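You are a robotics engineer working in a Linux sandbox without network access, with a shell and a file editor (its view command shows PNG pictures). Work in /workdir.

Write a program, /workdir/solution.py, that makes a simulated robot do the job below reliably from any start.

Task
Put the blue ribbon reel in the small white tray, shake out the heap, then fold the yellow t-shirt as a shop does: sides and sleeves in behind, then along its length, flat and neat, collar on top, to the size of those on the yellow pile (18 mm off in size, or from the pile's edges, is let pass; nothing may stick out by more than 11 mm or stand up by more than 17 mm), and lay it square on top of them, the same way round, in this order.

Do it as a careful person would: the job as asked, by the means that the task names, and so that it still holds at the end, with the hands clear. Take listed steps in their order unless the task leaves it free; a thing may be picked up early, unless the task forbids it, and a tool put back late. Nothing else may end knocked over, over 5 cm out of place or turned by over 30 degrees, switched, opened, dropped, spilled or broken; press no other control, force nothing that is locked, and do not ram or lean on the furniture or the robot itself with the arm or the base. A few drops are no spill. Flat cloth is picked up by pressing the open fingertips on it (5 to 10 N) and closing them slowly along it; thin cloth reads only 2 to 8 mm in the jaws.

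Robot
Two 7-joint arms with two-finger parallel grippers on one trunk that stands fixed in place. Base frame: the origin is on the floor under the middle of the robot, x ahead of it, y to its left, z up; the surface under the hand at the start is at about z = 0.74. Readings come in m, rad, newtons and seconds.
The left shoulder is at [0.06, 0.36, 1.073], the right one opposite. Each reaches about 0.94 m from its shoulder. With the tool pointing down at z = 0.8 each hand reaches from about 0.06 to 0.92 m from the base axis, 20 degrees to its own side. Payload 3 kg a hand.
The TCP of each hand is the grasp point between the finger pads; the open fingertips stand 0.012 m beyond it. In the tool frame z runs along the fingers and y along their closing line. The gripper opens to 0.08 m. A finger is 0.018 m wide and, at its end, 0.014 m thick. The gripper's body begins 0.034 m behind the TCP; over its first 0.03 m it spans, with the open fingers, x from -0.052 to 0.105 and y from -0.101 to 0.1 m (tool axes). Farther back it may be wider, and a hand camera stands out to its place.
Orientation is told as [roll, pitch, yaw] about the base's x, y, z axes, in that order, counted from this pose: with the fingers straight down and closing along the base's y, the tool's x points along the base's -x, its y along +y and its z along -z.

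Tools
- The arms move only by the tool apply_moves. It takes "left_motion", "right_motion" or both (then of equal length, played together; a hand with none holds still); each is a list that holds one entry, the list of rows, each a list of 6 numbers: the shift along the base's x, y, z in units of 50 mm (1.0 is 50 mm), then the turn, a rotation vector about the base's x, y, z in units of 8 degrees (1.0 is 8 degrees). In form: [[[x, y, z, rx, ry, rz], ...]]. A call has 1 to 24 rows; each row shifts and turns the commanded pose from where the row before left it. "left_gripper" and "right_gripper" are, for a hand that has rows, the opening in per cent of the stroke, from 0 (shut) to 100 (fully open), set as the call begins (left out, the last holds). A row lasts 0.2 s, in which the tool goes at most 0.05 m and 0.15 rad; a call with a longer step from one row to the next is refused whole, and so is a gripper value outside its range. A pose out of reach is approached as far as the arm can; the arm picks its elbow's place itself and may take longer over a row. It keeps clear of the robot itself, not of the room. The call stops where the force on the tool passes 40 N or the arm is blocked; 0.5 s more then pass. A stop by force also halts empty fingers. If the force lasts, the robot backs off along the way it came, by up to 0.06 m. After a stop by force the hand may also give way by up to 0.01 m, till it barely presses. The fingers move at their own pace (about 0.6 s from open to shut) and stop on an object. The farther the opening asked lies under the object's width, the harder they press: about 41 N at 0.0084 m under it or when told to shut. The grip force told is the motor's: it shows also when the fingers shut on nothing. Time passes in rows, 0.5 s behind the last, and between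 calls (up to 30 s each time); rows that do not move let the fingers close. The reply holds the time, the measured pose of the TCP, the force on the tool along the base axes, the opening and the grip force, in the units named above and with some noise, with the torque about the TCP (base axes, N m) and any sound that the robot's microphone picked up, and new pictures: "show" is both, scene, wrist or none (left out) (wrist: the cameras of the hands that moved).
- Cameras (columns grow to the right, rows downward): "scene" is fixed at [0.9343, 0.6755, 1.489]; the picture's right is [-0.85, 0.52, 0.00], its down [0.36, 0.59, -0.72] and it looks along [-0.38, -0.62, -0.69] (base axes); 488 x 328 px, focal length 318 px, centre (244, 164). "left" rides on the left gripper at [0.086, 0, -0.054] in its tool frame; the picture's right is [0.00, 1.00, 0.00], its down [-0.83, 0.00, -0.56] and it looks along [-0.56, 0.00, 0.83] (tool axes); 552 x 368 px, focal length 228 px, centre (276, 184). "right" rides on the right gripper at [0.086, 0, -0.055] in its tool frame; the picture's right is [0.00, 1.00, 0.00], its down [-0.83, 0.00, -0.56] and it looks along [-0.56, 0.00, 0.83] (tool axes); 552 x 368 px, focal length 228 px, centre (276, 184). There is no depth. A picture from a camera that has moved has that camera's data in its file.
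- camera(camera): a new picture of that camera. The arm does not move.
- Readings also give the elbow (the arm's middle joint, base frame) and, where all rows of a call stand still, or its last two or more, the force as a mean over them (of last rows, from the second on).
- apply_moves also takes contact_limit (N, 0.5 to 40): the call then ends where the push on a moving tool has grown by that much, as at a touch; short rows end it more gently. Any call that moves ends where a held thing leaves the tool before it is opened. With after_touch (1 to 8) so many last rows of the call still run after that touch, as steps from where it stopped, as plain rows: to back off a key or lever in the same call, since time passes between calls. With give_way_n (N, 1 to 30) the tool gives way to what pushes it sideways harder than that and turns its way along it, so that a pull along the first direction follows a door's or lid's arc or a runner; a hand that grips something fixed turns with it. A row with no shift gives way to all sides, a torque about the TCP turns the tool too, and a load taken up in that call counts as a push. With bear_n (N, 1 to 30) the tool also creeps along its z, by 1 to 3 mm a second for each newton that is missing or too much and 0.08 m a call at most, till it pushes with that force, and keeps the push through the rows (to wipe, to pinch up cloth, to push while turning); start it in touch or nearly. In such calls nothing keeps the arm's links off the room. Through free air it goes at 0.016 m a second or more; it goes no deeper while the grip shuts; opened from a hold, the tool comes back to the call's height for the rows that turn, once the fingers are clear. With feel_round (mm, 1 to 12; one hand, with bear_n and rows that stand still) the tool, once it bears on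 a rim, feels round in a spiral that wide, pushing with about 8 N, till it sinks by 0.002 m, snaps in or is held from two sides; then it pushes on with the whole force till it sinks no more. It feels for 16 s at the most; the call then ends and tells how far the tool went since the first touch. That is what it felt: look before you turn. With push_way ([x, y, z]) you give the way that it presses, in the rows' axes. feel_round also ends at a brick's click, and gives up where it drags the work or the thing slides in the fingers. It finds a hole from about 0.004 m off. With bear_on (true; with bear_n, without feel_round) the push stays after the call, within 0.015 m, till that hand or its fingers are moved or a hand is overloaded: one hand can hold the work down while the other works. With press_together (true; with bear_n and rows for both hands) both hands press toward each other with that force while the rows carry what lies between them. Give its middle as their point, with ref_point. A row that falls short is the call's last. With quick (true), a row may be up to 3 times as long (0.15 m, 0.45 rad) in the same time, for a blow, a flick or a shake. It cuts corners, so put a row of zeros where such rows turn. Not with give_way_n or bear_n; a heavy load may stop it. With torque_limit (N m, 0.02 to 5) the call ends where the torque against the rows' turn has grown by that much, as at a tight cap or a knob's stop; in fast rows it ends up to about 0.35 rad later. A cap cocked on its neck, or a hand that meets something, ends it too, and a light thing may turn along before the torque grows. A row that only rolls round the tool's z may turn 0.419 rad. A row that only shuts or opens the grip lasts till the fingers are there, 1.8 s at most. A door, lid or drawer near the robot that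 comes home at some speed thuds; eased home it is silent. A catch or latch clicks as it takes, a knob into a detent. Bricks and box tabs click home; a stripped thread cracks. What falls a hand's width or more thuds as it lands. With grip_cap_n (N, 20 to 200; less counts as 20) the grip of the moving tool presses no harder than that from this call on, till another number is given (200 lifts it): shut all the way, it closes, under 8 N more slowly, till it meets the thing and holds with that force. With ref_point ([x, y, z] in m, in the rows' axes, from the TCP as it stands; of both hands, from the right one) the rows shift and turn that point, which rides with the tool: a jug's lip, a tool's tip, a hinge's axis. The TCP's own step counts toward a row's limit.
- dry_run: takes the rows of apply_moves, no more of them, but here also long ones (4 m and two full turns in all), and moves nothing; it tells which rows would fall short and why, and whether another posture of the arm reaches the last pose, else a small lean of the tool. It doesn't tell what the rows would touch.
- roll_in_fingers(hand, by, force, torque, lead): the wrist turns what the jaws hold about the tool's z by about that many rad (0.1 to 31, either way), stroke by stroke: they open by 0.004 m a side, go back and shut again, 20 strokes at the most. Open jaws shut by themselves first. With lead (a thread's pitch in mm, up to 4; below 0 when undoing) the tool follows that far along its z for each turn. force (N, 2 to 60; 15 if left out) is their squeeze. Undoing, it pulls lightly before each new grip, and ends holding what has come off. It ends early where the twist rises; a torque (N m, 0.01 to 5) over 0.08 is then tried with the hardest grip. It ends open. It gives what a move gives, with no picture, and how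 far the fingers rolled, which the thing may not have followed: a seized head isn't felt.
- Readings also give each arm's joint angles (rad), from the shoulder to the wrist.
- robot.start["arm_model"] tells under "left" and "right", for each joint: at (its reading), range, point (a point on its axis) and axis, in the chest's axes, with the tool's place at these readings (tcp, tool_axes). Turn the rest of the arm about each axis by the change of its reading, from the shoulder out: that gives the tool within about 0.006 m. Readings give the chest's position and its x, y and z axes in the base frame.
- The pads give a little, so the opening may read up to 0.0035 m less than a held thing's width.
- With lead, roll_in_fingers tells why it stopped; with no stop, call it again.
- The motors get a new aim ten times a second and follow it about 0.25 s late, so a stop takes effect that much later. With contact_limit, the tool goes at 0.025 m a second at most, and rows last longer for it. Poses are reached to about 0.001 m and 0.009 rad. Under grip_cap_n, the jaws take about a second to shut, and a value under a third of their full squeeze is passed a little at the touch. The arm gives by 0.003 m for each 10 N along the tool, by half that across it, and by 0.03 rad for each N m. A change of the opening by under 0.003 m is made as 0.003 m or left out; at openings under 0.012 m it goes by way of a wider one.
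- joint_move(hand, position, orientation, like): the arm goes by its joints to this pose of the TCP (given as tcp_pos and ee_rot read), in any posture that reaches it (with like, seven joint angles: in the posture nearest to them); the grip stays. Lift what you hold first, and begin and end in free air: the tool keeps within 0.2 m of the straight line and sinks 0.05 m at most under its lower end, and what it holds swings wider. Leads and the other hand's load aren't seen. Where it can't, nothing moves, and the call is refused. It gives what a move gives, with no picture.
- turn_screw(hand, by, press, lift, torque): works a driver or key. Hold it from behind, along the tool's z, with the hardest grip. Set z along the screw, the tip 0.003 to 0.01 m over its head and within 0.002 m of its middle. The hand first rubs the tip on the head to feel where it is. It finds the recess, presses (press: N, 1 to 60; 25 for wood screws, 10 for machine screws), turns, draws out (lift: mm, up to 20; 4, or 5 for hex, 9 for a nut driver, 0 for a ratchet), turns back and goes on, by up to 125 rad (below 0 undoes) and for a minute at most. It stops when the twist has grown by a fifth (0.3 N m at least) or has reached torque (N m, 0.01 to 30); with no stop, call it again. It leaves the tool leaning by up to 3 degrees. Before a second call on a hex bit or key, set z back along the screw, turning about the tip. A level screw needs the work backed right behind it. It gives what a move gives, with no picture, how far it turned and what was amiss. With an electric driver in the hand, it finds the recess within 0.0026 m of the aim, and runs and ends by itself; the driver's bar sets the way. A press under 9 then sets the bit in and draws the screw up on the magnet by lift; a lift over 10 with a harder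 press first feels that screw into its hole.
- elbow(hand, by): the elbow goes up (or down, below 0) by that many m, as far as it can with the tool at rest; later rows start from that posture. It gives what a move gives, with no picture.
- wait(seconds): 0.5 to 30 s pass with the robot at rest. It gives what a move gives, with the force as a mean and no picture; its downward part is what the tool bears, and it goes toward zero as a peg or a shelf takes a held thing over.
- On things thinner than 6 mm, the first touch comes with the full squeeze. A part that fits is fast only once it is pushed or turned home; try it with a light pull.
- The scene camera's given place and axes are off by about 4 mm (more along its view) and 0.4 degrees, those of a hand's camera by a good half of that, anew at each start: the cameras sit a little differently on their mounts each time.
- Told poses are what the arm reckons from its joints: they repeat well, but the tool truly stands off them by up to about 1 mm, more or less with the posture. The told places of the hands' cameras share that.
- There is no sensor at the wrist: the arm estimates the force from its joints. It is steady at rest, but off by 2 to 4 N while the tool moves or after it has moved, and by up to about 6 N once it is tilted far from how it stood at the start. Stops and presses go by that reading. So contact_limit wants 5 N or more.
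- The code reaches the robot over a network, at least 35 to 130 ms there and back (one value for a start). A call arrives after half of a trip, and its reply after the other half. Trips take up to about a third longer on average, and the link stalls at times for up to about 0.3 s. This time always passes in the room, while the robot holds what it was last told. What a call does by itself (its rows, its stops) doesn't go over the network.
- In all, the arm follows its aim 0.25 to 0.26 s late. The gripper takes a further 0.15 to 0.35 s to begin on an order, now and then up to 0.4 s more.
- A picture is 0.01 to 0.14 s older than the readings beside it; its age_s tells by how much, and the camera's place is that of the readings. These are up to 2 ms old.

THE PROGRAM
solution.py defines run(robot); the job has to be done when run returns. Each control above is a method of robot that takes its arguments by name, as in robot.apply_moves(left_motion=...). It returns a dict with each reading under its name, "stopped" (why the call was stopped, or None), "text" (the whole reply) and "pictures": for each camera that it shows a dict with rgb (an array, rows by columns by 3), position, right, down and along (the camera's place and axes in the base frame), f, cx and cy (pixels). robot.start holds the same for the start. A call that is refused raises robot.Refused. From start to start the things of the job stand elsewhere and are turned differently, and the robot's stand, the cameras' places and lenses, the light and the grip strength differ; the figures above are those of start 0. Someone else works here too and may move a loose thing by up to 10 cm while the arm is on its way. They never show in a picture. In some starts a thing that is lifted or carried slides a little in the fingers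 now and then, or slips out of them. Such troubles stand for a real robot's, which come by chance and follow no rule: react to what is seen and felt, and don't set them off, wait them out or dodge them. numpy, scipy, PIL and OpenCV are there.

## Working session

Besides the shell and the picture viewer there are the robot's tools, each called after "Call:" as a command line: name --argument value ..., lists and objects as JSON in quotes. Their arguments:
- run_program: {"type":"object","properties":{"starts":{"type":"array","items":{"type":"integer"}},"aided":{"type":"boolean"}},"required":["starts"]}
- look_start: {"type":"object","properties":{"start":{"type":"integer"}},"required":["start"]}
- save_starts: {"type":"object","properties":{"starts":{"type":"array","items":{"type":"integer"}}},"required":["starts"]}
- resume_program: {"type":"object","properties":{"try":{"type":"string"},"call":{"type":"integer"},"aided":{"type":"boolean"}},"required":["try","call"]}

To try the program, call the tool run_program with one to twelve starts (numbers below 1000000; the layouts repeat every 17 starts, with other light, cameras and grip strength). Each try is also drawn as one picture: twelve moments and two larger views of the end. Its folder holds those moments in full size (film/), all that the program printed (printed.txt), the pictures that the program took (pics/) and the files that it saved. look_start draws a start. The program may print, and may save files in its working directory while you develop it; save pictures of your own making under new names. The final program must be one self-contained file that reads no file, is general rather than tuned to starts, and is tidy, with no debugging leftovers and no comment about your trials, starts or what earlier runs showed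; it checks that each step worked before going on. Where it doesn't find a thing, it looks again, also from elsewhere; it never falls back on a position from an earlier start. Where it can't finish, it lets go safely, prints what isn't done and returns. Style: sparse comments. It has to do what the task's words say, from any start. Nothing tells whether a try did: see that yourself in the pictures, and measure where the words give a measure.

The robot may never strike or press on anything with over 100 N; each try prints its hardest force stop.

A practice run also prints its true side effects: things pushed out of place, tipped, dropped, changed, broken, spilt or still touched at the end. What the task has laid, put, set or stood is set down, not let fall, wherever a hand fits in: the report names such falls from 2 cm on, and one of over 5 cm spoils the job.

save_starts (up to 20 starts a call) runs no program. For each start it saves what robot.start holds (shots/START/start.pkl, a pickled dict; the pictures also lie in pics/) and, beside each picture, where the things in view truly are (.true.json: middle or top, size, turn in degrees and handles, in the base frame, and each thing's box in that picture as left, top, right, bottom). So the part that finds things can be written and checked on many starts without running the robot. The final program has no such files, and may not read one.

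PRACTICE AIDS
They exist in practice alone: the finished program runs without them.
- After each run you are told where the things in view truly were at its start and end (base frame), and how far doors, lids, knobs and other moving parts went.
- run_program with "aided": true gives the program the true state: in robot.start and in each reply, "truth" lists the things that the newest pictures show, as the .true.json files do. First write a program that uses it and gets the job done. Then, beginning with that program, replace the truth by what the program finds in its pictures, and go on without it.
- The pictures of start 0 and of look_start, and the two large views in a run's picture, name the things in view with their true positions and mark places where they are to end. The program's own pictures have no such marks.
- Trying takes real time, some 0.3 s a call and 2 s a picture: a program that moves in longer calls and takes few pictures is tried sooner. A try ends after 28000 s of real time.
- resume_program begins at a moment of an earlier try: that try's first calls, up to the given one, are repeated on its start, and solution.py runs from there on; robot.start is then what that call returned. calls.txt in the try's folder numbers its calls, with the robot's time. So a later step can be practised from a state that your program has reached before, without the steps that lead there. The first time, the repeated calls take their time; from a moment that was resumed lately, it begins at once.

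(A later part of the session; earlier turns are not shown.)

```bash
cd /workdir && cat src/d_bench.py
```

```text
class Bench:
    """The table and where things stand on it."""

    def __init__(self, arms):
        self.arms = arms
        self.near = self.left = self.mat = self.pile = self.tray = self.eyes = None

    def views(self, y, spread=0.2, x=None):
        """Pictures from both hands, held side by side high over the table."""
        arms = self.arms
        x = max(0.46, self.near + 0.17) if x is None else x
        station = {hand: (np.array([x, y + spread * SIDE[hand], 1.22]), turned(0, -10)) for hand in HANDS}
        try:
            arms.rise(HANDS, 0.88, 100)
            arms.move(station, grip=100)
        except Trouble:
            for hand in HANDS:
                arms.reset(hand)
            arms.move(station, grip=100)
        arms.right_elbows()
        pictures = [arms.picture(hand) for hand in HANDS]
        self.eyes = [picture["position"][:2] for picture in pictures]
        return pictures

    def park(self, hand):
        self.arms.rise([hand], 0.9)
        self.arms.move({hand: (np.array([0.44, 0.5 * SIDE[hand], 1.08]), turned())})

    def top(self, margin=0.0):
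        """Where the table is, on the map."""
        x, y = GRID[..., 0], GRID[..., 1]
        return (x > self.near + margin) & (x < self.near + 0.75) & (y < self.left - margin)

    def note_pile(self, pictures):
        found = sorted(filter(None, map(find_pile, pictures)), key=lambda pile: -pile[2])
        found = [pile for pile in found if pile[2] > found[0][2] - 0.1]
        if found:
            yaw = bearing(sum(heading(mat.yaw) for mat, _, _ in found))
            self.mat = Box(np.mean([mat.centre for mat, _, _ in found], 0), yaw, MAT_SIZE)
            middle = np.mean([top.centre for _, top, _ in found], 0)
            self.pile = Box((middle + self.mat.centre) / 2, yaw, found[0][1].size)
        return bool(found)

    def survey(self):
        for x, y in ((0.45, 0), (0.5, -0.15), (0.42, 0.15)):
            pictures = self.views(y, 0.28, x)
            if self.note_pile(pictures):
                maps = [Map(picture, TABLE) for picture in pictures]
                x, y = self.mat.centre
                self.left = find_edge(maps, 1, (y + 0.17, 0.8), (x - 0.15, x + 0.5))
                self.near = self.left and find_edge(maps, 0, (x, 0.15), (-0.6, self.left))
                if self.near:
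                    return pictures
        raise Trouble("the pile and the table's edges were not found")

    def look_at_pile(self, expected=None):
        x, y = self.mat.centre if expected is None else expected
        for pictures in (lambda: self.views(np.clip(y, -0.25, 0.25), 0.16, max(x, 0.46)), lambda: self.views(0, 0.28)):
            pictures = pictures()
            if self.note_pile(pictures):
                return pictures
        raise Trouble("the pile was lost from sight")

    def look_for_tray(self, pictures):
        region = self.top(-0.03) & ~painted(corners(self.mat, 0.02))
        for y in (None, -0.35, 0.0):
            if y is not None:
                pictures = self.views(y, 0.25)
            for picture in pictures[::-1]:
                self.tray = find_tray(picture, region) or self.tray
                if self.tray:
                    return
        raise Trouble("the tray was not found")

    def shirt_in(self, pictures):
        """The loose shirt's patch on the table and its print; None if it does not show."""
        maps = [Map(picture, TABLE + 0.004) for picture in pictures]
        for view, picture in zip(maps, pictures):
            eye, top = picture["position"], corners(self.pile, 0.016)
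            shadow = eye[:2] + (top - eye[:2]) * (eye[2] - TABLE) / (eye[2] - PILE_TOP)
            view.seen &= ~painted(cv2.convexHull(np.vstack([top, shadow]).astype("f4"))[:, 0])
        cloth = agreed(maps, lambda view: view.yellow | view.pink) & self.top(-0.04)
        lines = outlines(grown(grown(grown(cloth, 0.004), -0.008), 0.004), 0.008)
        if not lines:
            return None
        mask = painted(lines[0])
        return mask, agreed(maps, lambda view: view.pink) & mask

    def look_at_shirt(self, y, spread=0.2, x=None):
        for place in ((y, spread, x), (0.1, 0.28), (-0.25, 0.28)):
            pictures = self.views(*place)
            self.note_pile(pictures)
            found = self.shirt_in(pictures)
            if found:
                return found
        raise Trouble("the shirt was not found")

    def hidden(self, points, normals):
        """How far an outline faces away from the cameras, where it may be no more than a heap's skyline."""
        rays = points - np.array(self.eyes)[:, None]
        return np.maximum(np.sum(rays * normals, -1).min(0), 0)

    def crowding(self, points):
        """By how much a hand would lack room to pinch at the points."""
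        return np.max([self.near + 0.015 - points[..., 0], points[..., 1] - self.left + 0.02,
                       0.11 - distance_to(self.pile, points), 0.04 - distance_to(self.tray, points),
                       0 * points[..., 0]], 0)


class Reel:
    hand = "right"

    def __init__(self, bench):
        self.bench, self.arms = bench, bench.arms

    def seen_in(self, picture, region):
        """Where the reel stands, on the pile or on the table; None if it is not seen."""
        on_pile = painted(corners(self.bench.pile, 0.005))
        found = [(find_reel(picture, z + REEL_HEIGHT, region & part), z)
                 for z, part in ((PILE_TOP, on_pile), (TABLE, ~grown(on_pile, 0.02)))]
        (point, score), z = max(found, key=lambda item: item[0][1])
        return at(point, z) if score > 0.35 else None

    def in_tray(self, picture):
        inside = painted(corners(self.bench.tray, -0.02))
        return find_reel(picture, TABLE + 0.004 + REEL_HEIGHT, inside)[1] > 0.35

    def over(self, point, lean, height):
        rotation = turned(bearing(from_shoulder(self.hand, point)), lean)
        return {self.hand: (point + rotation.apply(UP) * height, rotation)}

    def pick(self, reel, lean):
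        arms, hand = self.arms, self.hand
        for height in (0.13, 0.05, 0.05, 0.05):
            arms.move(self.over(reel + 0.015 * UP, lean, height), grip=100)
            seen = self.seen_in(arms.picture(hand), length(GRID - reel[:2]) < 0.16)
            if seen is None:
                raise Trouble("the reel was lost from sight")
            moved, reel = length(seen - reel), seen
            if height < 0.1 and moved < 0.01:
                break
        arms.move(*[self.over(reel + 0.015 * UP, lean, height) for height in (0.03, 0)], step=0.025)
        arms.grip([hand], 0)
        self.check_grip()

    def check_grip(self):
        if not 0.018 < self.arms.gap(self.hand) < 0.056:
            raise Trouble("the reel is not in the hand")

    def put(self, lean):
        arms, hand, bench = self.arms, self.hand, self.bench
        z = TABLE + 0.019
        arms.rise([hand], 0.89)
        for _ in range(4):
            arms.move(self.over(at(bench.tray.centre, z), lean, 0.14))
            self.check_grip()
            bench.tray = find_tray(arms.picture(hand), length(GRID - bench.tray.centre) < 0.25, True) or bench.tray
            goal = at(bench.tray.centre, z)
            arms.move(self.over(goal, lean, 0.05))
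            view = Map(arms.picture(hand), TABLE + 0.016, held=True)
            if view.grey[view.seen & painted(corners(bench.tray, -0.012))].mean() > 0.8:
                break
        else:
            raise Trouble("the tray was lost from sight")
        arms.move(self.over(goal + 0.014 * UP, lean, 0), step=0.025)
        arms.play({hand: [np.r_[-0.004 * UP, 0, 0, 0]] * 5}, contact_limit=5)
        arms.grip([hand], 80)
        arms.move(self.over(goal, lean, 0.16))

    def move_to_tray(self):
        bench, hand = self.bench, self.hand
        pictures = bench.survey()
        for _ in range(5):
            bench.look_for_tray(pictures)
            if any(map(self.in_tray, pictures)):
                return
            found = [self.seen_in(picture, bench.top(-0.03)) for picture in pictures]
            reel = next((point for point in found if point is not None), None)
            try:
                if reel is None:
                    raise Trouble("the reel was not found")
                goal = self.over(at(bench.tray.centre, TABLE + 0.02), np.arange(19), 0)[hand]
                lean = np.argmin(np.maximum(strain(hand, *goal), 0.97))
                bench.park(other(hand))
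                self.pick(reel, lean)
                self.put(lean)
                if self.in_tray(self.arms.picture(hand)):
                    return
            except Trouble as trouble:
                print("Trying the reel again:", trouble)
            pictures = bench.views(-0.1, 0.28)
            bench.note_pile(pictures)
        raise Trouble("the reel did not get into the tray")


class Mat:
    """Slides the mat with the pile on it, out of the way, up to the shirt and home again.

    The shirt is folded across the table with its collar to one side, and the pile is turned to match.
    """

    GAP = 0.025

    def __init__(self, bench, side):
        self.bench, self.arms, self.side = bench, bench.arms, side
        self.home = bench.mat
        x = max(0.49, bench.near + 0.14)
        run = SHIRT_LENGTH / 2 + self.GAP + MAT_SIZE[0] / 2
        tray = corners(bench.tray)[:, 1].max()
        if side > 0:
            least = self.clear_of_tray(Box(np.array([x, -0.4]), 90, MAT_SIZE), [0, 1]).centre[1] + run + 0.005
            most, self.zone = bench.left - 0.255, min(0.15, bench.left - 0.3)
        else:
            least, most = tray + 0.26, bench.left - 0.09 - run
            self.zone = min(max(-0.15, tray + 0.29), bench.left - 0.565)
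        self.folding_place = np.array([x, np.clip(0.26 * side, least, most)])
        # Nearer to the robot's middle, the arms cannot draw the shirt all the way onto the pile.
        self.unease = 2 * max(0.15 - side * self.folding_place[1], 0)
        self.aside = self.clear_of_tray(Box(np.array([x, self.zone - 0.48 * side]), 90 * side, MAT_SIZE))
        midway = bearing(heading(self.home.yaw) + heading(self.aside.yaw))
        self.corner = max(CORNERS, key=lambda corner: (corner @ axes(midway))[1])

    def clear_of_tray(self, mat, way=(-1, 0)):
        tray = self.bench.tray
        while min(distance_to(mat, corners(tray)).min(), distance_to(tray, corners(mat)).min()) < 0.032:
            mat = mat._replace(centre=mat.centre + 0.003 * np.array(way))
        return mat

    def cage(self, mat, corner, out=0.0, up=0.0):
        """The hands with two opposite corners of the mat between their fingertips."""
        station = {}
        for hand in HANDS:
            inward = -unit(corner @ axes(mat.yaw)) * SIDE[hand]
            tips = placed(mat, corner * SIDE[hand] * MAT_SIZE / 2) + inward * (0.0025 - out)
            _, rotation = level(hand, at(tips, TABLE + TIP), bearing(inward), 11, 5, 11)
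            station[hand] = at(tips, TABLE + 0.0033 + up) + rotation.apply(UP) * TIP, rotation
        return station

    def way(self, start, goal):
        """The mat's poses on its way to a goal; it turns where it is farther from the tray."""
        near, far = sorted((start, goal), key=lambda box: distance_to(self.bench.tray, box.centre))
        share = 0.4 if abs(wrap(start.yaw - goal.yaw)) > 20 else 1
        via = near._replace(centre=near.centre + [0, share * (far.centre - near.centre)[1]])
        way = [start]
        for first, last in ((start, via), (via, goal)):
            shift, turn = last.centre - first.centre, wrap(last.yaw - first.yaw)
            count = int(np.ceil(max(length(shift) / 0.05, abs(turn) / 7)))
            way += [Box(first.centre + shift * part, first.yaw + turn * part, MAT_SIZE)
                    for part in np.linspace(0, 1, count + 1)[1:]]
        return way

    def slide(self, goal, corner):
        arms, way = self.arms, self.way(self.bench.mat, goal)
        arms.move(*[self.cage(way[0], corner, *off) for off in ((0.04, 0.2), (0.012, 0.07), (0.012, 0.025))], grip=35)
        arms.move(*[self.cage(way[0], corner, 0.012, up) for up in (0.013, 0.006, 0.002, 0.001)])
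        arms.move(self.cage(way[0], corner, 0.006), *[self.cage(mat, corner) for mat in way], step=0.022)
        arms.move(*[self.cage(goal, corner, *off) for off in ((0.015, 0.003), (0.03, 0.06), (0.04, 0.15))])

    def stands_at(self, goal, shift, turn):
        return length(self.bench.mat.centre - goal.centre) < shift and abs(wrap(self.bench.mat.yaw - goal.yaw)) < turn

    def bring(self, goal, corner, shift, turn):
        """Slide the mat until it is seen to stand at the goal."""
        for _ in range(4):
            if self.stands_at(goal, shift, turn):
                return
            try:
                self.slide(goal, corner)
            except Trouble as trouble:
                print("Trying the mat again:", trouble)
            self.bench.look_at_pile(goal.centre)
        if not self.stands_at(goal, 2 * shift, 2 * turn):
            raise Trouble("the mat did not get to its place")

    def routes(self, end):
        """Routes within reach from home to an end: direct, or with a first leg on which the other corners are held."""
        home = self.home
        on = home._replace(centre=home.centre - [0, 0.11 * self.side])
        veered = Box(np.array([min(end.centre[0] + 0.03, home.centre[0]), on.centre[1]]), 15 * self.side, MAT_SIZE)
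        routes = [[(home, end, self.corner)]]
        routes += [[(home, stop, self.corner * [-1, 1]), (stop, end, self.corner)] for stop in (on, veered)]
        routes.sort(key=self.effort)
        return [route for route in routes if self.effort(route) < self.effort(routes[0]) + 0.035]

    def effort(self, route):
        strains = [strain(hand, *pose) for start, goal, corner in route
                   for mat in (start, goal) for hand, pose in self.cage(mat, corner, 0.012).items()]
        return max(*strains, 0.98) + 0.01 * len(route)

    def room(self, points, route):
        """How far points lie from where the mat and the hands will pass."""
        gaps = []
        for start, goal, corner in route:
            for mat in self.way(start, goal):
                hands = placed(mat, np.outer([1, -1], corner * (MAT_SIZE / 2 + 0.01)))
                gaps += [distance_to(mat, points), cdist(points, hands).min(1) - 0.05]
        return np.min(gaps, 0)

    def route_past(self, heap):
        """A route that takes the mat aside without touching the heap, if there is one."""
        line = outlines(heap)[0]
        return next((route for route in self.routes(self.aside) if self.room(line, route).min() > 0.015), None)

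    def free_spot(self):
        """Where a heap can wait while the mat is moved, and how much room it has there."""
        bench = self.bench
        spots = GRID[::10, ::10][bench.top(0.18)[::10, ::10]]
        spots = spots[(spots[:, 0] < bench.near + 0.33) & (np.abs(spots[:, 1]) < 0.62)]
        route = self.routes(self.aside)[0]
        room = np.minimum(np.minimum(self.room(spots, route), distance_to(bench.tray, spots)), 0.22)
        best = np.argmax(room - 0.05 * length(spots - [0.6, self.zone]))
        return spots[best], room[best]

    def bother(self, heap):
        """How much trouble it is to work on this side."""
        if self.route_past(heap):
            return self.unease
        return self.unease + 0.05 + max(0.15 - self.free_spot()[1], 0)

    def bring_aside(self, route):
        for _, goal, corner in route:
            self.bring(goal, corner, 0.02, 6)

    def bring_to(self, strip):
        """Stand the pile in line with the strip, beyond its hem."""
        centre = placed(strip, [-(strip.size[0] + MAT_SIZE[0]) / 2 - self.GAP, 0])
        centre[1] = min(centre[1], self.bench.left - 0.07)
        self.bring(self.clear_of_tray(Box(centre, strip.yaw, MAT_SIZE)), self.corner, 0.012, 3)

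    def bring_home(self):
        for goal, _, corner in self.routes(self.bench.mat)[0][::-1]:
            self.bring(goal, corner, 0.018, 8)
```

```bash
cd /workdir && cat src/e_shirt.py src/f_run.py
```

```text
# Pairs of marks to hang the shirt by (the second on the same or the other side), how far it then hangs down,
# and how much less neatly it lies afterwards.
HOLDS = (("shoulder", "hem", 1, 0.37, 0.0), ("shoulder", "corner", 1, 0.39, 0.1), ("cuff", "corner", 1, 0.44, 0.6),
         ("corner", "corner", -1, 0.46, 0.0), ("cuff", "cuff", -1, 0.38, 0.7))
LINE_DROP = 0.37

Fold = namedtuple("Fold", "merit far in_turn way_in stations")


def bar(middle, width, angle=0.0, lean=0.0, towards=0.0):
    """Both hands side by side, their cameras outwards."""
    return {hand: (middle + at(heading(angle + 90), 0) * SIDE[hand] * width / 2,
                   turned(angle - 90 * SIDE[hand], lean, towards)) for hand in HANDS}


def apart(station, by):
    return {hand: (point + [0, by * SIDE[hand], 0], rotation) for hand, (point, rotation) in station.items()}


class Shirt:
    def __init__(self, bench, mat):
        self.bench, self.arms, self.mat = bench, bench.arms, mat
        self.side, self.zone = mat.side, mat.zone
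        self.guesses = 0
        self.kept = 0
        self.turned_up = False
        self.misses = []

    def lift_by_tip(self, mask):
        """Pick the shirt up by a tip with one hand and shake it; returns that hand."""
        arms, bench = self.arms, self.bench
        line, normals = along(outlines(mask)[0], 0.003)
        merit = sharpness(mask, line) - 20 * bench.crowding(line) - 1.5 * bench.hidden(line, normals)
        for spot in self.misses:
            merit -= 0.5 * (length(line - spot) < 0.05)
        tips = np.column_stack([line, np.full(len(line), TABLE)])
        scores = {hand: merit - 6 * np.maximum(strain(hand, tips, turned()) - 1, 0) + 0.15 * SIDE[hand] * self.side
                  for hand in HANDS}
        hand = max(HANDS, key=lambda hand: scores[hand].max())
        spot = inside_tip(mask, line[np.argmax(scores[hand])])
        self.misses.append(spot)
        bench.park(other(hand))
        arms.pinch({hand: level(hand, at(spot, TABLE + TIP), bearing(from_shoulder(hand, spot)))}, 70)
        top = np.array([bench.near + 0.2, min(spot[1], bench.left - 0.15), 1.38])
        arms.carry(*[{hand: (point, turned(-20 * SIDE[hand]))} for point in (at(spot, 0.9), at(top, 1.15), top)])
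        arms.shake([hand], 3)
        self.misses.clear()
        return hand

    def set_down(self, hand, spot):
        self.arms.carry({hand: (at(spot, 1.36), turned(-20 * SIDE[hand]))})
        self.arms.move({hand: (at(spot, TABLE + 0.07), turned(-20 * SIDE[hand]))})
        self.arms.grip([hand], 70)

    def trail(self, hand):
        """Lay the shirt, hanging from one hand, out in a line."""
        near, side = self.bench.near, SIDE[hand]
        first = np.array([max(near + 0.04, 0.32), self.zone - 0.24 * side, 1.33])
        last = np.array([min(near + 0.44, 0.74), self.zone + 0.22 * side, TABLE + 0.035])
        self.arms.carry({hand: (first, turned(-38 * side))})
        self.arms.carry({hand: (last, None)}, step=0.035)
        self.arms.grip([hand], 70)

    def pair_poses(self, left, right):
        """Poses that pinch across the line between two spots, and how awkward they are."""
        angle = wrap(bearing(left - right) - 90)
        poses = {hand: level(hand, at(spot, TABLE + TIP), angle - 90 * SIDE[hand])
                 for hand, spot in zip(HANDS, (left, right))}
        cost = sum(40 * max(strain(hand, *pose) - 1, 0) + 40 * self.bench.crowding(pose[0][:2])
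                   for hand, pose in poses.items())
        return poses, cost + abs(angle) / 500 + 0.3 * max(abs(angle) - 108, 0) + 50 * max(0.25 - length(left - right), 0)

    def take(self, poses, opening=45):
        self.arms.move(lifted(poses, 0.96), grip=opening)
        self.arms.pinch(poses, opening)

    def span(self):
        left, right = self.arms.position("left"), self.arms.position("right")
        return (left + right) / 2, length(left - right), wrap(bearing(left - right) - 90)

    def hang(self, top, most):
        """Lift the shirt by both hands, draw it taut and shake it out; returns the hands' spacing."""
        middle, width, angle = self.span()
        self.arms.carry(*[bar(at(middle + (top - middle) * part, TABLE + (top[2] - TABLE) * up), width, angle * (1 - part))
                          for part, up in ((0, 0.25), (0.3, 0.55), (0.65, 0.8), (1, 1))])
        if most > width + 0.015:
            count = int(np.ceil((most - width) / 0.02))
            hand = hand_on(-np.sign(top[1]))
            row = np.array([0, SIDE[hand] * (most - width) / count, 0, 0, 0, 0])
            taut = self.arms.play({hand: [row] * count}, contact_limit=7)
            width = self.span()[1] - (0.015 if taut else 0)
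            self.arms.carry(bar(top, width))
        self.arms.shake(HANDS)
        return width

    def lay(self, end, way, width, drop, lean=0):
        """Draw the hanging shirt down onto the table, away from the robot (way 1) or towards it (-1)."""
        first = np.array([max(0.27, end[0] - way * (drop + 0.04)), end[1], TABLE + drop + 0.025])
        self.arms.carry(*[bar(first, width)] * 5, step=0.04)
        back = 90 + 90 * way
        self.arms.carry(bar(at(first + (at(end, 0) - first) * 0.6, first[2] - 0.67 * (first[2] - 0.785)), width),
                        bar(at(end - [way * 0.04, 0], TABLE + 0.045), width, 0, lean / 2, back),
                        bar(at(end, TABLE + 0.03), width, 0, lean, back), step=0.035)

    def stroke_off(self, way):
        """Let go of a fold, stroking it outwards."""
        arms = self.arms
        arms.grip(HANDS, 30)
        upright = {hand: (arms.position(hand) + at(way * 0.02, 0.11), turned(-90 * SIDE[hand])) for hand in HANDS}
        arms.move(arms.shifted(at(way * 0.04, 0)), arms.shifted(at(way * 0.045, 0.035)), upright, step=0.03)

    def spread(self, poses, most, drop):
        """One round of shaking out: take two points, let the shirt hang and lay it out afresh."""
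        arms, near = self.arms, self.bench.near
        self.take(poses, 50)
        far = max(near + 0.04, 0.34) + drop
        width = self.hang(np.array([max(far - drop + 0.03, 0.4), self.zone, TABLE + drop + 0.07]), most)
        aside = abs(self.zone) + 0.36 - width / 2
        far = min(far, 0.83, 0.06 + np.sqrt(0.86 ** 2 - aside ** 2))
        self.lay(np.array([far, self.zone]), 1, width, drop)
        arms.grip(HANDS, 55)
        arms.move(arms.shifted([0.015, 0, 0.05]), arms.shifted([0.015, 0, 0.11]))

    def spread_by_tips(self, mask):
        """Take what look like two corners: the ends of a line of cloth, or a held corner and the trailing one."""
        line = outlines(mask)[0][::3]
        apart = length(line[:, None] - line)
        if apart.max() < 0.42 or self.guesses >= 3:
            self.guesses = self.kept = 0
            return self.trail(self.lift_by_tip(mask))
        if self.kept:
            old, new = farthest(line, [0.8, self.kept]), farthest(line, [-1, 0.35 * self.kept])
        else:
            old, new = sorted(line[list(np.unravel_index(apart.argmax(), apart.shape))], key=lambda tip: -tip[0])
        old, new = inside_tip(mask, old), inside_tip(mask, new)
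        choices = {1: self.pair_poses(new, old), -1: self.pair_poses(old, new)}
        kept = min(choices, key=lambda side: choices[side][1])
        self.guesses += 1
        if choices[kept][1] > 3:
            self.guesses = 3
            return self.spread_by_tips(mask)
        self.spread(choices[kept][0], 0.62, 0.44)
        self.kept = kept

    def best_hold(self, grasps, face_up):
        """The hold that best leads on to a shirt lying face up with its collar to the chosen side."""
        choices = []
        for first, second, same, drop, untidy in HOLDS:
            for side in (1, -1):
                pair = grasps[first, side], grasps[second, side * same]
                for left, right in (pair, pair[::-1]):
                    across = unit(left.own - right.own)
                    turns_over = (left.own + right.own) @ [across[1], -across[0]] < 0
                    collar = across[0] * self.side
                    rounds = 2.6 if collar < -0.7 else 1.3 if collar < 0.7 else float(face_up == turns_over)
                    poses, awkward = self.pair_poses(left.spot, right.spot)
                    doubt = left.doubt + right.doubt
                    choices.append((rounds + untidy + awkward + 3 * doubt, doubt + awkward / 4,
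                                    (poses, length(left.own - right.own), drop)))
        return min(choices, key=lambda choice: choice[0])[1:]

    def fold_near_side(self, poses, most):
        """Lift the shirt by the line of the fold, so that the side hangs behind it, and lay it on that side."""
        x, y = self.mat.folding_place
        y -= 0.01 * self.side
        self.take(poses)
        width = self.hang(np.array([x + 0.06, y, TABLE + LINE_DROP + 0.06]), most)
        self.lay(np.array([x - FOLD, y]), -1, width, LINE_DROP, 22)
        self.stroke_off(np.array([-1.0, 0]))

    def look_closely(self):
        x, y = self.mat.folding_place
        return self.bench.look_at_shirt(y, 0.17, x + 0.03)

    def fold_far_side(self):
        """Tuck the far side under in the same way; returns the strip."""
        near = self.side
        mask, flower = self.look_closely()
        lie = fit_shirt(mask, folded(near))
        if not shows_print(flower, lie):
            raise Trouble("the shirt does not lie face up")
        edge, stray = edge_line(mask, lie, near)
        ends = np.array([MARKS["shoulder"][0][0], MARKS["hem"][0][0]])
        offsets = near * np.polyval(edge, ends)
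        if lie.overlap < 0.89 or stray > 0.01 or np.abs(offsets - FOLD - 0.005).max() > 0.018:
            raise Trouble("the first side is not folded neatly")
        spots = [inside_edge(mask, placed(lie, [end, near * (offset - STRIP_WIDTH)]), np.sign(end) * heading(lie.yaw))
                 for end, offset in zip(ends, offsets)]
        self.take(self.pair_poses(*sorted(spots, key=lambda spot: -spot[1]))[0])
        middle, width, angle = self.span()
        inward = -heading(angle)
        path = ((0.01, 0.05, 0), (0.08, 0.135, 0), (0.15, 0.175, 0), (0.19, 0.175, 0), (0.19, 0.175, 0),
                (0.17, 0.15, 0), (0.10, 0.09, 6), (0.04, 0.045, 15), (0.005, 0.031, 22))
        self.arms.carry(*[bar(at(middle[:2] + inward * way, TABLE + up), width + 0.004, angle, lean, angle + 180)
                          for way, up, lean in path], step=0.028)
        self.stroke_off(-inward)
        strip, stray = find_strip(self.look_closely()[0], lie.yaw)
        if stray > 0.011 or abs(strip.size[1] - STRIP_WIDTH - 0.006) > 0.013 or strip.size[0] < SHIRT_LENGTH - 0.025:
            raise Trouble("the sides are not folded neatly")
        return strip

    def work_on(self, mask, flower):
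        """Take the next step with the shirt as it lies; returns the strip once both sides are folded."""
        turned_up, self.turned_up = self.turned_up, False
        if area(mask) < 0.085:
            return self.spread_by_tips(mask)
        lie = fit_shirt(mask)
        grasps = {(mark, side): find_grasp(mask, lie, mark, side) for mark in MARKS for side in (1, -1)}
        face_up = shows_print(flower, lie) or turned_up
        line = grasps["shoulder", self.side], grasps["hem", self.side]
        poses, awkward = self.pair_poses(*[grasp.spot for grasp in line[::self.side]])
        if max(grasp.doubt for grasp in line) < 0.3 and awkward < 1 and lie.overlap > 0.68:
            self.guesses = self.kept = 0
            width = length(line[0].own - line[1].own)
            if face_up:
                self.fold_near_side(poses, width)
                return self.fold_far_side()
            self.spread(poses, width, LINE_DROP)
            self.turned_up = True
            return None
        doubt, hold = self.best_hold(grasps, face_up)
        if doubt > 1.1 and lie.overlap < 0.75:
            return self.spread_by_tips(mask)
        self.guesses = self.kept = 0
        return self.spread(*hold)

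    def let_go(self):
        """Lay down whatever a hand still holds, and open both."""
        arms = self.arms
        holders = [hand for hand in HANDS if arms.holding([hand]) and arms.position(hand)[2] > TABLE + 0.15]
        try:
            if len(holders) == 1:
                self.bench.park(other(holders[0]))
                arms.rise(holders, 1.3)
                self.trail(holders[0])
            elif holders:
                arms.move({hand: (at(arms.position(hand), TABLE + 0.1), None) for hand in HANDS})
        except Trouble as trouble:
            print("Letting go where the hands are:", trouble)
        self.kept = 0
        arms.grip(HANDS, 70)

    def make_room(self, mask):
        """Clear the table for spreading the shirt."""
        for _ in range(8):
            route = self.mat.route_past(mask)
            if route:
                return self.mat.bring_aside(route)
            try:
                self.set_down(self.lift_by_tip(mask), self.mat.free_spot()[0])
            except Trouble as trouble:
                print("Trying the heap again:", trouble)
                self.arms.grip(HANDS, 70)
            mask, _ = self.bench.look_at_shirt(0, 0.25)
        raise Trouble("the heap could not be moved")

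    def shake_out_and_fold_sides(self):
        for _ in range(16):
            mask, flower = self.bench.look_at_shirt(self.zone)
            try:
                strip = self.work_on(mask, flower)
                if strip:
                    return strip
            except Trouble as trouble:
                print("Shaking the shirt out again:", trouble)
                self.let_go()
        raise Trouble("the shirt would not lie flat")

    def across(self, far, middle, yaw, sideways, before=None, raised=0.0):
        """Both hands on a line across the strip, one behind the other, and the margin that the arms have there."""
        outward = yaw - 90 * self.side
        tips = {far: middle + at(0.09 * heading(outward), raised), other(far): middle - at(0.09 * heading(outward), 0)}
        return tandem(tips, {far: outward + 180, other(far): outward}, dict(zip((far, other(far)), sideways)), before)

    def length_fold(self, strip, pile, far):
        """From the strip's middle back over the collar half, then forwards until the fold lies on the pile's."""
        end = placed(pile, [0.012 - PILE_SIZE[0] / 2, 0])
        run, turn = length(end - strip.centre), wrap(pile.yaw - strip.yaw)
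        steps = [self.across(far, at(strip.centre, TABLE), strip.yaw, (0, 0))]
        in_turn = steps[0][1] < 1.5
        if in_turn:
            steps = [self.across(far, at(strip.centre, TABLE), strip.yaw, (24, 0), raised=0.022)]
        for way, height, sideways in ((-0.005, 0.038, 24), (-0.05, 0.108, 28), (-0.1, 0.158, 28), (-0.03, 0.163, 28),
                                      (0.09, 0.148, 24), (0.18, 0.116, 20), (0.3, 0.11, 16), (run - 0.06, 0.1, 16),
                                      (run, 0.08, 16)):
            part = np.clip((way - 0.05) / 0.2, 0, 1)
            point = (1 - part) * placed(strip, [-way, 0]) + part * (end + heading(pile.yaw) * (run - way))
            steps.append(self.across(far, at(point, TABLE + height), strip.yaw + turn * part, [sideways] * 2, steps[-1][0]))
        stations, margins = zip(*steps)
        way_in = [apart(lifted(stations[0], 1.0), 0.16), apart(lifted(stations[0], 0.9), 0.13), lifted(stations[0], 0.87)]
        return Fold(min(margins) - 200 * self.arms.shortfall(*way_in, *stations), far, in_turn, way_in, stations)

    def take_middle(self, strip, fold):
        """Pinch both edges of the strip; where the arms are in each other's way, the far one first."""
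        arms, far, near, poses = self.arms, fold.far, other(fold.far), fold.stations[0]
        if fold.in_turn:
            outward = strip.yaw - 90 * self.side
            first = level(far, at(strip.centre + 0.09 * heading(outward), TABLE + TIP), outward + 180, 10)
            arms.move(fold.way_in[0], {near: fold.way_in[0][near], far: lifted({far: first}, 0.9)[far]}, grip=55)
            arms.pinch({far: first}, 55, clear=0.016)
            arms.carry({far: poses[far]}, step=0.02)
            poses = {near: poses[near]}
        arms.move(*[{hand: station[hand] for hand in poses} for station in fold.way_in], grip=55)
        arms.pinch(poses, 55, clear=0.016)

    def fold_onto_pile(self, strip):
        """Fold the strip along its length, the hem half under, and draw it onto the pile."""
        arms = self.arms
        self.mat.bring_to(strip)
        pile = self.bench.pile
        for hand in sorted(HANDS, key=lambda hand: -SIDE[hand] * self.side):
            arms.reset(hand)
        fold = max((self.length_fold(strip, pile, far) for far in HANDS), key=lambda fold: fold.merit)
        self.take_middle(strip, fold)
        arms.carry(*fold.stations[1:], step=0.028)
        arms.grip(HANDS, 40)
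        onward = -0.02 * heading(pile.yaw)
        clear = arms.shifted(at(onward, 0.09))
        arms.move(arms.shifted(at(onward, 0.005)), clear, step=0.03)
        arms.move(apart(clear, 0.14))


def run(robot):
    arms = Arms(robot)
    bench = Bench(arms)
    Reel(bench).move_to_tray()
    heap, _ = bench.look_at_shirt(0.1, 0.25)
    mat = min(Mat(bench, 1), Mat(bench, -1), key=lambda mat: mat.bother(heap))
    shirt = Shirt(bench, mat)
    shirt.make_room(heap)
    strip = shirt.shake_out_and_fold_sides()
    shirt.fold_onto_pile(strip)
    bench.look_at_pile()
    mat.bring_home()
```

```bash
cd /workdir && cat dev/hook.py dev/trace.py dev/e34.py dev/cal.py dev/kin.py dev/off.py dev/build.sh dev/tmap2.py dev/plans.py; ls runs; cat runs/034_start5/printed.txt | head -80
```

```text
import builtins, os, time
_log = open('log.txt', 'a')
_T0 = time.time()
def print(*a, **k): builtins.print(*a, **k, file=_log, flush=True)
def startno(): return int(os.getcwd().split('start')[-1].split('_')[0])
_n = [0]; LIMIT = [2500]
class Spy:
    def __init__(s, r): s.r = r; s.Refused = r.Refused; s.start = r.start; s.truth = None
    def __getattr__(s, name):
        def call(**k):
            if time.time() - _T0 > LIMIT[0] and name == 'camera': raise RuntimeError('dev time limit')
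            r = getattr(s.r, name)(**k); _n[0] += 1
            if r.get('truth') and name == 'camera': s.truth = r['truth']
            if name == 'apply_moves':
                extra = [l for l in r['text'].split('\n') if ': [' not in l and 'finger_' not in l and not l.startswith('time') and not l.startswith('stops so far') and l.strip()]
                print('  #%d t=%.1f' % (_n[0], r['time']), ' '.join('%s=%s' % (a[:7], b) for a, b in k.items() if 'motion' not in a), *['%s %s %s F%s g%.4f' % (h[0], np.round(r[h+'_tcp_pos'], 3).tolist(), np.round(np.degrees(r[h+'_ee_rot'])).astype(int).tolist(), r[h+'_ft_force'], r[h+'_finger_gap']) for h in HANDS if h+'_motion' in k], r['stopped'] or '', ' / '.join(extra)[:260])
            elif name != 'camera': print('  #%d t=%.1f %s %s' % (_n[0], r.get('time', 0), name, k if name != 'dry_run' else ''), *([r['text'][-150:].replace('\n', ' / ')] if name in ('joint_move',) else []))
            return r
        return call
def truth(arms, tag='', names=('yellow t-shirt',)):
    for t in arms.robot.truth or []:
        if t['name'] in names and 'centre' in t:
            print('TRUE', tag, t['name'], {k: t[k] for k in ('own_corners', 'neck', 'lies_open', 'top_z', 'centre', 'yaw', 'corners') if k in t}, 'real %.0f' % (time.time() - _T0))
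def dump(tag, pictures, marks=(), lines=(), z=TABLE + 0.004):
    maps = [Map(p, z) for p in pictures]
    w = sum(m.seen[..., None] * 1.0 for m in maps)
    im = np.ascontiguousarray((sum(m.rgb * m.seen[..., None] for m in maps) / np.maximum(w, 1)).astype('u1'))
    for l in lines: cv2.polylines(im, [np.round(cells(l)).astype('i4')], True, (0, 0, 255), 1)
    for p in marks: cv2.circle(im, tuple(np.round(cells(p[:2])).astype(int).tolist()), 4, (255, 0, 0), -1)
    im = im[50:420, 280:900][::-1, ::-1].copy()
    cv2.putText(im, 's%d %s' % (startno(), tag), (4, 360), 0, 0.55, (255, 255, 255), 1)
    cv2.imwrite('v%03d_%s.png' % (_n[0], tag.split()[0]), im[..., ::-1])


import pickle, traceback, functools
_objs = {}
def _short(v):
    if isinstance(v, Box): return 'Box(%s,%.1f,%s)' % (np.round(v.centre, 3).tolist(), v.yaw, np.round(v.size, 3).tolist())
    if isinstance(v, Lie): return 'Lie(%s,%.1f,m%.2f,ov%.3f)' % (np.round(v.centre, 3).tolist(), v.yaw, v.match, v.overlap)
    if isinstance(v, np.ndarray): return 'mask(%.3f)' % area(v) if v.shape == SHAPE else str(np.round(v, 3).tolist()) if v.size < 7 else 'arr'
    if isinstance(v, (float, np.floating)): return '%.3f' % v
    if isinstance(v, Rotation): return 'R'
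    if isinstance(v, dict): return 'pic' if 'rgb' in v else '{' + ','.join('%s:%s' % (str(k)[:7], _short(x)) for k, x in list(v.items())[:2]) + '}'
    if isinstance(v, (list, tuple)): return '(' + ','.join(map(_short, v[:3])) + ')'
    return str(v)[:30]
def _wrap(owner, name, result=False):
    f = owner[name] if isinstance(owner, dict) else getattr(owner, name)
    @functools.wraps(f)
    def g(*a, **k):
        args = a if isinstance(owner, dict) else a[1:]
        if not isinstance(owner, dict): _objs[owner.__name__] = a[0]
        if not result: print('>', name, *map(_short, args), 'real %.0f' % (time.time() - _T0))
        r = f(*a, **k)
        if result: print('=', name, _short(r))
        return r
    if isinstance(owner, dict): owner[name] = g
    else: setattr(owner, name, g)
for _c, _names in ((Bench, 'survey look_at_pile'), (Reel, 'pick put'), (Mat, 'bring slide'), (Shirt, 'make_room lift_by_tip set_down trail spread spread_by_tips fold_near_side fold_far_side let_go fold_onto_pile work_on')):
    for _m in _names.split(): _wrap(_c, _m)
for _m in 'fit_shirt find_strip edge_line'.split(): _wrap(globals(), _m, True)
_wrap(Shirt, 'best_hold', True); _wrap(Arms, 'shortfall', True); _wrap(Reel, 'seen_in', True)
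_views = Bench.views
def _views2(self, *a, **k):
    r = _views(self, *a, **k)
    dump('view #%d' % _n[0], r)
    truth(self.arms, names=('yellow t-shirt', 'grey pile mat'))
    _objs['Bench'] = self
    pickle.dump({c: {k: tuple(v) if isinstance(v, Box) else v for k, v in vars(o).items() if k not in ('arms', 'bench', 'mat', 'robot', 'state') or isinstance(v, Box)} for c, o in _objs.items() if c != 'Arms'}, open('state%03d.pkl' % _n[0], 'wb'))
    return r
Bench.views = _views2
_note = Bench.note_pile
def _note2(self, p):
    r = _note(self, p); print('= pile', r, _short(self.mat), _short(self.pile), 'near/left', self.near, self.left); return r
Bench.note_pile = _note2
def restore(robot, folder, call):
    _n[0] += call
    S = pickle.load(open(sorted(f for f in __import__('glob').glob('/workdir/runs/%s/state*.pkl' % folder) if int(f[-7:-4]) <= call)[-1], 'rb'))
    arms = Arms(Spy(robot)); bench = Bench(arms)
    def fill(o, d): vars(o).update({k: Box(*v) if isinstance(v, tuple) and len(v) == 3 else v for k, v in d.items()})
    fill(bench, S['Bench'])
    if 'Mat' in S:
        keep = bench.mat; bench.mat = Box(*S['Mat']['home']); mat = Mat(bench, S['Mat']['side']); bench.mat = keep
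    else: mat = Mat(bench, 1)
    shirt = Shirt(bench, mat); fill(shirt, {k: v for k, v in S.get('Shirt', {}).items() if k not in ('side', 'zone')})
    _objs.update(Bench=bench, Mat=mat, Shirt=shirt)
    return arms, bench, mat, shirt
_run = run
def run(robot):
    try: _run(Spy(robot))
    except Exception: print(traceback.format_exc())
def run(robot):
    arms, bench, mat, shirt = restore(robot, '033_start5', 33)
    LIMIT[0] = 1500
    rec = []
    def J(tag):
        s = arms.state; rec.append((tag, {k: v for k, v in s.items() if 'joint' in k or 'elbow' in k or 'tcp' in k or 'rot' in k or k == 'stopped'})); pickle.dump(rec, open('rec.pkl', 'wb'))
        print('   J', tag, np.round(s['left_joint angles'], 2).tolist(), np.round(s['right_joint angles'], 2).tolist())
    way = mat.way(bench.mat, mat.aside)
    T = arms.track([mat.cage(way[0], mat.corner, 0.006)] + [mat.cage(m, mat.corner) for m in way], 0.026)
    rows = {h: rows_between(T[h]) for h in HANDS}
    arms.play({h: r[:24] for h, r in rows.items()}); J('a')
    for i in range(24, len(rows['left']), 2):
        s = arms.play({h: r[i:i + 2] for h, r in rows.items()}); J(i)
        if s: break
    arms.move(arms.shifted([0, 0, 0.05]), arms.shifted([0, 0, 0.15]))
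    bench.look_at_pile(mat.aside.centre)
    mat.bring(mat.aside, mat.corner, 0.02, 6)
    for x, y, yaw in ((0.489, 0.155, 91.7), (0.475, 0.26, 89), (0.5, 0.21, 92), (0.475, 0.175, 88), (0.54, 0.226, 90), (0.5, 0.225, 90), (0.48, -0.134, -90), (0.54, -0.226, -90)):
        tag = (x, y, yaw); print('=====', tag)
        shirt.side = int(np.sign(y))
        strip = Box(np.array([x, y]), yaw, np.array([0.485, 0.21])); pile = Box(placed(strip, [-0.4175, 0]), strip.yaw, PILE_SIZE)
        globals()['TABLE'] = 0.74 if y > 0 else 0.775
        try:
            bench.arms.move({hand: (np.array([x, -0.2 * shirt.side + 0.16 * SIDE[hand], 1.22]), turned(0, -10)) for hand in HANDS})
            for hand in sorted(HANDS, key=lambda hand: -SIDE[hand] * shirt.side): arms.reset(hand)
            folds = [shirt.length_fold(strip, pile, far) for far in HANDS]
            print([(f.merit, f.far, f.in_turn) for f in folds])
            fold = max(folds, key=lambda f: f.merit)
            for st in fold.stations: print('     ', [(st[h][0].round(3).tolist(), np.degrees(stage_of(h, *st[h])[3:]).round().tolist()) for h in HANDS])
            up = 0.012 if y > 0 else 0.03
            def fake(poses, opening, clear=0): arms.move(*[{h: (p + r.apply(UP) * d, r) for h, (p, r) in poses.items()} for d in (0.11, up + 0.02, up)], grip=0)
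            arms.pinch = fake; arms.carry = arms.move
            shirt.take_middle(strip, fold); J((tag, 'pinch'))
            arms.move(*fold.stations[1:4], step=0.028); J((tag, 0))
            arms.move(*fold.stations[4:], step=0.028); J((tag, 1))
        except Trouble as t:
            J((tag, 'stop')); print('STOP', t)
        try:
            clear = arms.shifted([0, -0.02 * shirt.side, 0.09]); arms.move(clear, step=0.03); arms.move(apart(clear, 0.14))
        except Trouble as t:
            print('STOP2', t)
            for h in HANDS: arms.reset(h)
import sys,pickle; sys.path.insert(0,'/workdir/dev')
import numpy as np, kin
np.set_printoptions(precision=3,suppress=True,linewidth=250)
def segs(hand,q):
    tcp,R,p,a=kin.fk(hand,q); z=R[:,2]; x=R[:,0]; y=R[:,1]; w=p[4]; f=a[4]*np.sign(a[4]@(w-p[3])); s=a[5]; top=tcp-z*0.207
    return {'upper':(p[1],p[3]),'elb':(p[3]-a[3]*.06,p[3]+a[3]*.06),'fore':(w-f*.33,w-f*.21),'axis':(w-f*.21,w-f*.05),'fork':(w-f*.2+s*.08,w-f*.06+s*.08),'cap':(w+s*.06,w+s*.061),'wrist':(w,w+1e-4),'l6':(w,top),'l7':(top-z*.045,top+z*.1),
            'hand':(tcp-z*.065-y*.075,tcp-z*.065+y*.075),'cam':(tcp-z*.065+x*.05,tcp-z*.065+x*.09)}
for run in sys.argv[1:]:
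  for t,s in pickle.load(open(f'/workdir/runs/{run}/rec.pkl','rb')):
    if not isinstance(t,tuple): continue
    L,R=segs('left',np.array(s['left_joint angles'])),segs('right',np.array(s['right_joint angles']))
    d=sorted((round(float(kin.segd(*l,*r)),3),kl,kr) for kl,l in L.items() for kr,r in R.items())
    print(str(t).ljust(38),' '.join('%s-%s %.3f |'%(b,c,a) for a,b,c in d[:6]))
import numpy as np,pickle
from scipy.spatial.transform import Rotation as Ro
def dh(a,d,al,th):
    c,s,ca,sa=np.cos(th),np.sin(th),np.cos(al),np.sin(al)
    return np.array([[c,-s,0,a],[s*ca,c*ca,-sa,-d*sa],[s*sa,c*sa,ca,d*ca],[0,0,0,1]])
P=np.pi/2
DH=[(0,.333,0),(0,0,-P),(0,.316,P),(.0825,0,P),(-.0825,0,-P*1),(0,0,P),(.088,0,P)]
DH[4]=(-.0825,.384,-P)
def panda(q): # readings -> panda joints
    return np.array([-q[0],q[1],-q[2],-q[3],-q[4],np.pi/2+ (q[5]-1.04057)*SG6+OFF6,np.pi/4-q[6]*SG7])
SG6,SG7,OFF6=-1,1,2.37784-0.27698-np.pi/2
M=pickle.load(open('/workdir/shots/0/start.pkl','rb'))['arm_model']
def frames0(hand):
    m=M[hand]; return np.array(m['at']),np.array(m['point'])+[0,0,1.073],np.array(m['axis'])
def fk(hand,q):
    at,pt,ax=frames0(hand); T=np.eye(4); Ts=[]
    for i in range(7):
        R=Ro.from_rotvec(ax[i]*(q[i]-at[i])).as_matrix(); A=np.eye(4); A[:3,:3]=R; A[:3,3]=pt[i]-R@pt[i]; T=T@A; Ts.append(T)
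    m=M[hand]; tcp=T[:3,:3]@(np.array(m['tcp'])+[0,0,1.073])+T[:3,3]; R=T[:3,:3]@np.array(m['tool_axes']).T
    pts=np.array([Ts[i][:3,:3]@pt[i]+Ts[i][:3,3] for i in range(7)]); axs=np.array([Ts[i][:3,:3]@ax[i] for i in range(7)])
    return tcp,R,pts,axs
def caps(hand,q):
    tcp,R,p,a=fk(hand,q); z=R[:,2]; x=R[:,0]; y=R[:,1]; w=p[4]; f=a[4]*np.sign(a[4]@(w-p[3])); s=a[5]
    top=tcp-z*0.2104
    return {'fore':(w-f*.31,w-f*.21,.06),'fork':(w-f*.2+s*.08,w-f*.06+s*.08,.028),'cap':(w+s*.0,w+s*.07,.05),'wrist':(w-s*.015,w+s*.02,.05),'l6':(w,top,.045),'l7':(top-z*.045,top+z*.1,.045),
            'hand':(tcp-z*.065-y*.075,tcp-z*.065+y*.075,.032),'elbow':(p[3]-a[3]*.06,p[3]+a[3]*.06,.06)}
def segd(a,b,c,d):
    t=np.linspace(0,1,12)[:,None]; A=a+(b-a)*t; B=c+(d-c)*t
    return np.linalg.norm(A[:,None]-B[None],axis=-1).min()
def clear(ql,qr):
    L,R=caps('left',ql),caps('right',qr)
    return min((segd(l[0],l[1],r[0],r[1])-l[2]-r[2],kl,kr) for kl,l in L.items() for kr,r in R.items())
R0=np.diag([-1,1,-1.])
def ik(hand,point,rot,q=None):
    sh=np.array([.06,.36 if hand=='left' else -.36]); b=np.arctan2(*(point[:2]-sh)[::-1]); Rg=rot.as_matrix()@R0
    if q is None:
        yaw=rot.as_euler('zyx')[0]; j7=(yaw-b+0.8+np.pi)%(2*np.pi)-np.pi-0.8
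        q=np.array([-b,0.3,0,2,0,0.8,j7])
    q=q.copy()
    for it in range(60):
        tcp,R,p,a=fk(hand,q); e=np.r_[point-tcp,.3*Ro.from_matrix(Rg@R.T).as_rotvec(),-.3*q[2]]
        J=np.vstack([np.cross(a,tcp-p).T,.3*a.T,.3*np.eye(7)[2]])
        if np.abs(e).max()<3e-4: break
        d=np.linalg.solve(J.T@J+1e-4*np.eye(7),J.T@e); q+=d/max(1,np.abs(d).max()/.3); q[3]=max(q[3],.5)
    return q,np.linalg.norm(e[:3])
if __name__=='__main__':
    np.set_printoptions(precision=2,suppress=True,linewidth=220)
    for t,s in pickle.load(open('/workdir/runs/032_start0/rec.pkl','rb')):
        ql,qr=np.array(s['left_joint angles']),np.array(s['right_joint angles'])
        c=clear(ql,qr); q2,e=ik('left',np.array(s['left_tcp_pos']),Ro.from_euler('xyz',s['left_ee_rot'])); q3,e3=ik('right',np.array(s['right_tcp_pos']),Ro.from_euler('xyz',s['right_ee_rot']))
        print(t,'%.3f %s %s'%c,'err %.3f'%np.linalg.norm(fk('left',ql)[0]-s['left_tcp_pos']),q2,'%.3f'%e,q3,'%.3f'%e3,'%.3f'%clear(q2,q3)[0])
import sys,json,pickle,time,glob,os,re; sys.path.insert(0,'/workdir/dev')
from util import loadpic
from mont import mont
exec(''.join(open(f).read() for f in sorted(glob.glob('/workdir/src/*.py'))))
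def pairs(run):
    fs=sorted(glob.glob(f'/workdir/runs/{run}/pics/*.png')); out=[]
    for a,b in zip(fs,fs[1:]):
        if a.endswith('left.png') and b.endswith('right.png') and '/000_' not in a:
            A,B=loadpic(a),loadpic(b)
            if A['position'][2]>1.2 and B['position'][2]>1.2: out.append((os.path.basename(a)[:3],[A,B]))
    return out
def fake(pictures):
    job=Job.__new__(Job); f=[x for x in map(find_pile,pictures) if x]
    job.mat,job.pile=min(f,key=lambda found: np.abs(found[0].size - MAT_SIZE).sum()) if f else (None,Box(np.array([0.5,0.9]),0,np.array([.2,.2])))
    return job
def draw(tag,pictures,marks=(),lines=(),z=TABLE+0.004,crop=(30,440,400,800)):
    maps=[Map(p,z) for p in pictures]; w=sum(m.seen[...,None]*1.0 for m in maps)
    im=np.ascontiguousarray((sum(m.rgb*m.seen[...,None] for m in maps)/np.maximum(w,1)).astype('u1'))
    for l,c in zip(lines,[(0,0,255),(255,0,0),(0,150,0),(0,0,0)]): cv2.polylines(im,[np.round(cells(l)).astype('i4')],True,c,1)
    for p in marks: cv2.circle(im,tuple(np.round(cells(p[:2])).astype(int).tolist()),4,(255,0,0),-1)
    im=im[crop[0]:crop[1],crop[2]:crop[3]][::-1,::-1].copy(); cv2.putText(im,tag,(4,14),0,0.45,(255,255,255),1)
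    return im[...,::-1].copy()
#!/bin/sh
cd /workdir; cat src/*.py dev/hook.py dev/trace.py "$@" > solution.py; python3 -m py_compile solution.py && rm -rf __pycache__
exec(open('/workdir/dev/off.py').read())
np.set_printoptions(precision=1,suppress=True,linewidth=220)
def one(x,y,z,far,sw,near_up=0):
    ways={far:0,other(far):180}
    tips={h:at([x,y],TABLE+z)+at(heading(w),0)*0.09 for h,w in ways.items()}
    st,m=tandem(tips,{h:w+180 for h,w in ways.items()},dict(zip((other(far),far),sw)))
    return m
ys=np.arange(-.45,.46,.075)
for far in HANDS:
  for name,z,sw in (('pinch both',0,(0,0)),('pinch, near first',0,(24,0)),('pinch, far first',0,(0,24)),('apex',.16,(28,28)),('end',.08,(16,16))):
    print('far',far,name); print('   y   ',' '.join('%5.2f'%y for y in ys))
    for x in (.46,.5,.54,.58): print('  x %.2f'%x,' '.join('%5.1f'%one(x,y,z,far,sw) for y in ys))
exec(open('/workdir/dev/off.py').read())
class A: pass
NL={0:(.30,.53),1:(.35,.48),2:(.245,.58),3:(.245,.28),4:(.3,.53),5:(.3,.53),6:(.32,.64),7:(.35,.48),8:(.245,.58),9:(.25,.53),10:(.35,.43),11:(.35,.48),12:(.40,.48),13:(.3,.58),14:(.30,.53),15:(.35,.28),16:(.35,.48)}
for s in range(17):
    T={}
    for g in glob.glob(f'/workdir/shots/{s}/pics/*.true.json'):
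        j=json.load(open(g))
        for t in (j if isinstance(j,list) else j.get('things',j.get('truth',[]))): T.setdefault(t['name'],t)
    t=T['small white tray']; m=T['grey pile mat']
    b=Bench(A()); b.near,b.left=NL[s]; b.tray=Box(np.array(t['top'][:2]),t['yaw'],np.array([.12,.12])); b.mat=Box(np.array(m['centre'][:2]),m['yaw']+90,MAT_SIZE); b.pile=b.mat._replace(size=PILE_SIZE)
    heap=length(GRID-T['yellow t-shirt']['centre'][:2])<0.115
    Ms=[Mat(b,1),Mat(b,-1)]; M=min(Ms,key=lambda M:M.bother(heap))
    print(s,'mat',b.mat.centre,round(b.mat.yaw),'| side',M.side,[round(float(x.bother(heap)),3) for x in Ms],'fold',M.folding_place.round(3),'zone %.2f'%M.zone,'aside',M.aside.centre.round(3),'room',[round(float(M.room(outlines(heap)[0],l).min()),2) for l in M.routes(M.aside)],'stretch',[round(float(M.effort(l)),3) for l in M.routes(M.aside)],M.free_spot() if not M.route_past(heap) else '')
002_start0
003_start0
004_start0
004_start2
004_start4
004_start6
005_start0
005_start13
005_start2
005_start5
005_start6
005_start8
006_start13
007_start13
008_start13
009_start13
010_start13
011_start0
011_start1
011_start10
011_start11
011_start12
011_start14
011_start15
011_start16
011_start2
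011_start3
011_start8
011_start9
012_start0
012_start9
013_start0
013_start10
013_start3
013_start9
014_start9
015_start10
015_start16
015_start3
015_start9
016_start9
017_start9
018_start9
019_start9
020_start9
021_start9
022_start9
023_start9
024_start9
025_start9
026_start9
027_start9
028_start9
029_start0
030_start0
030_start12
031_start0
031_start12
032_start0
033_start12
033_start5
034_start5
```

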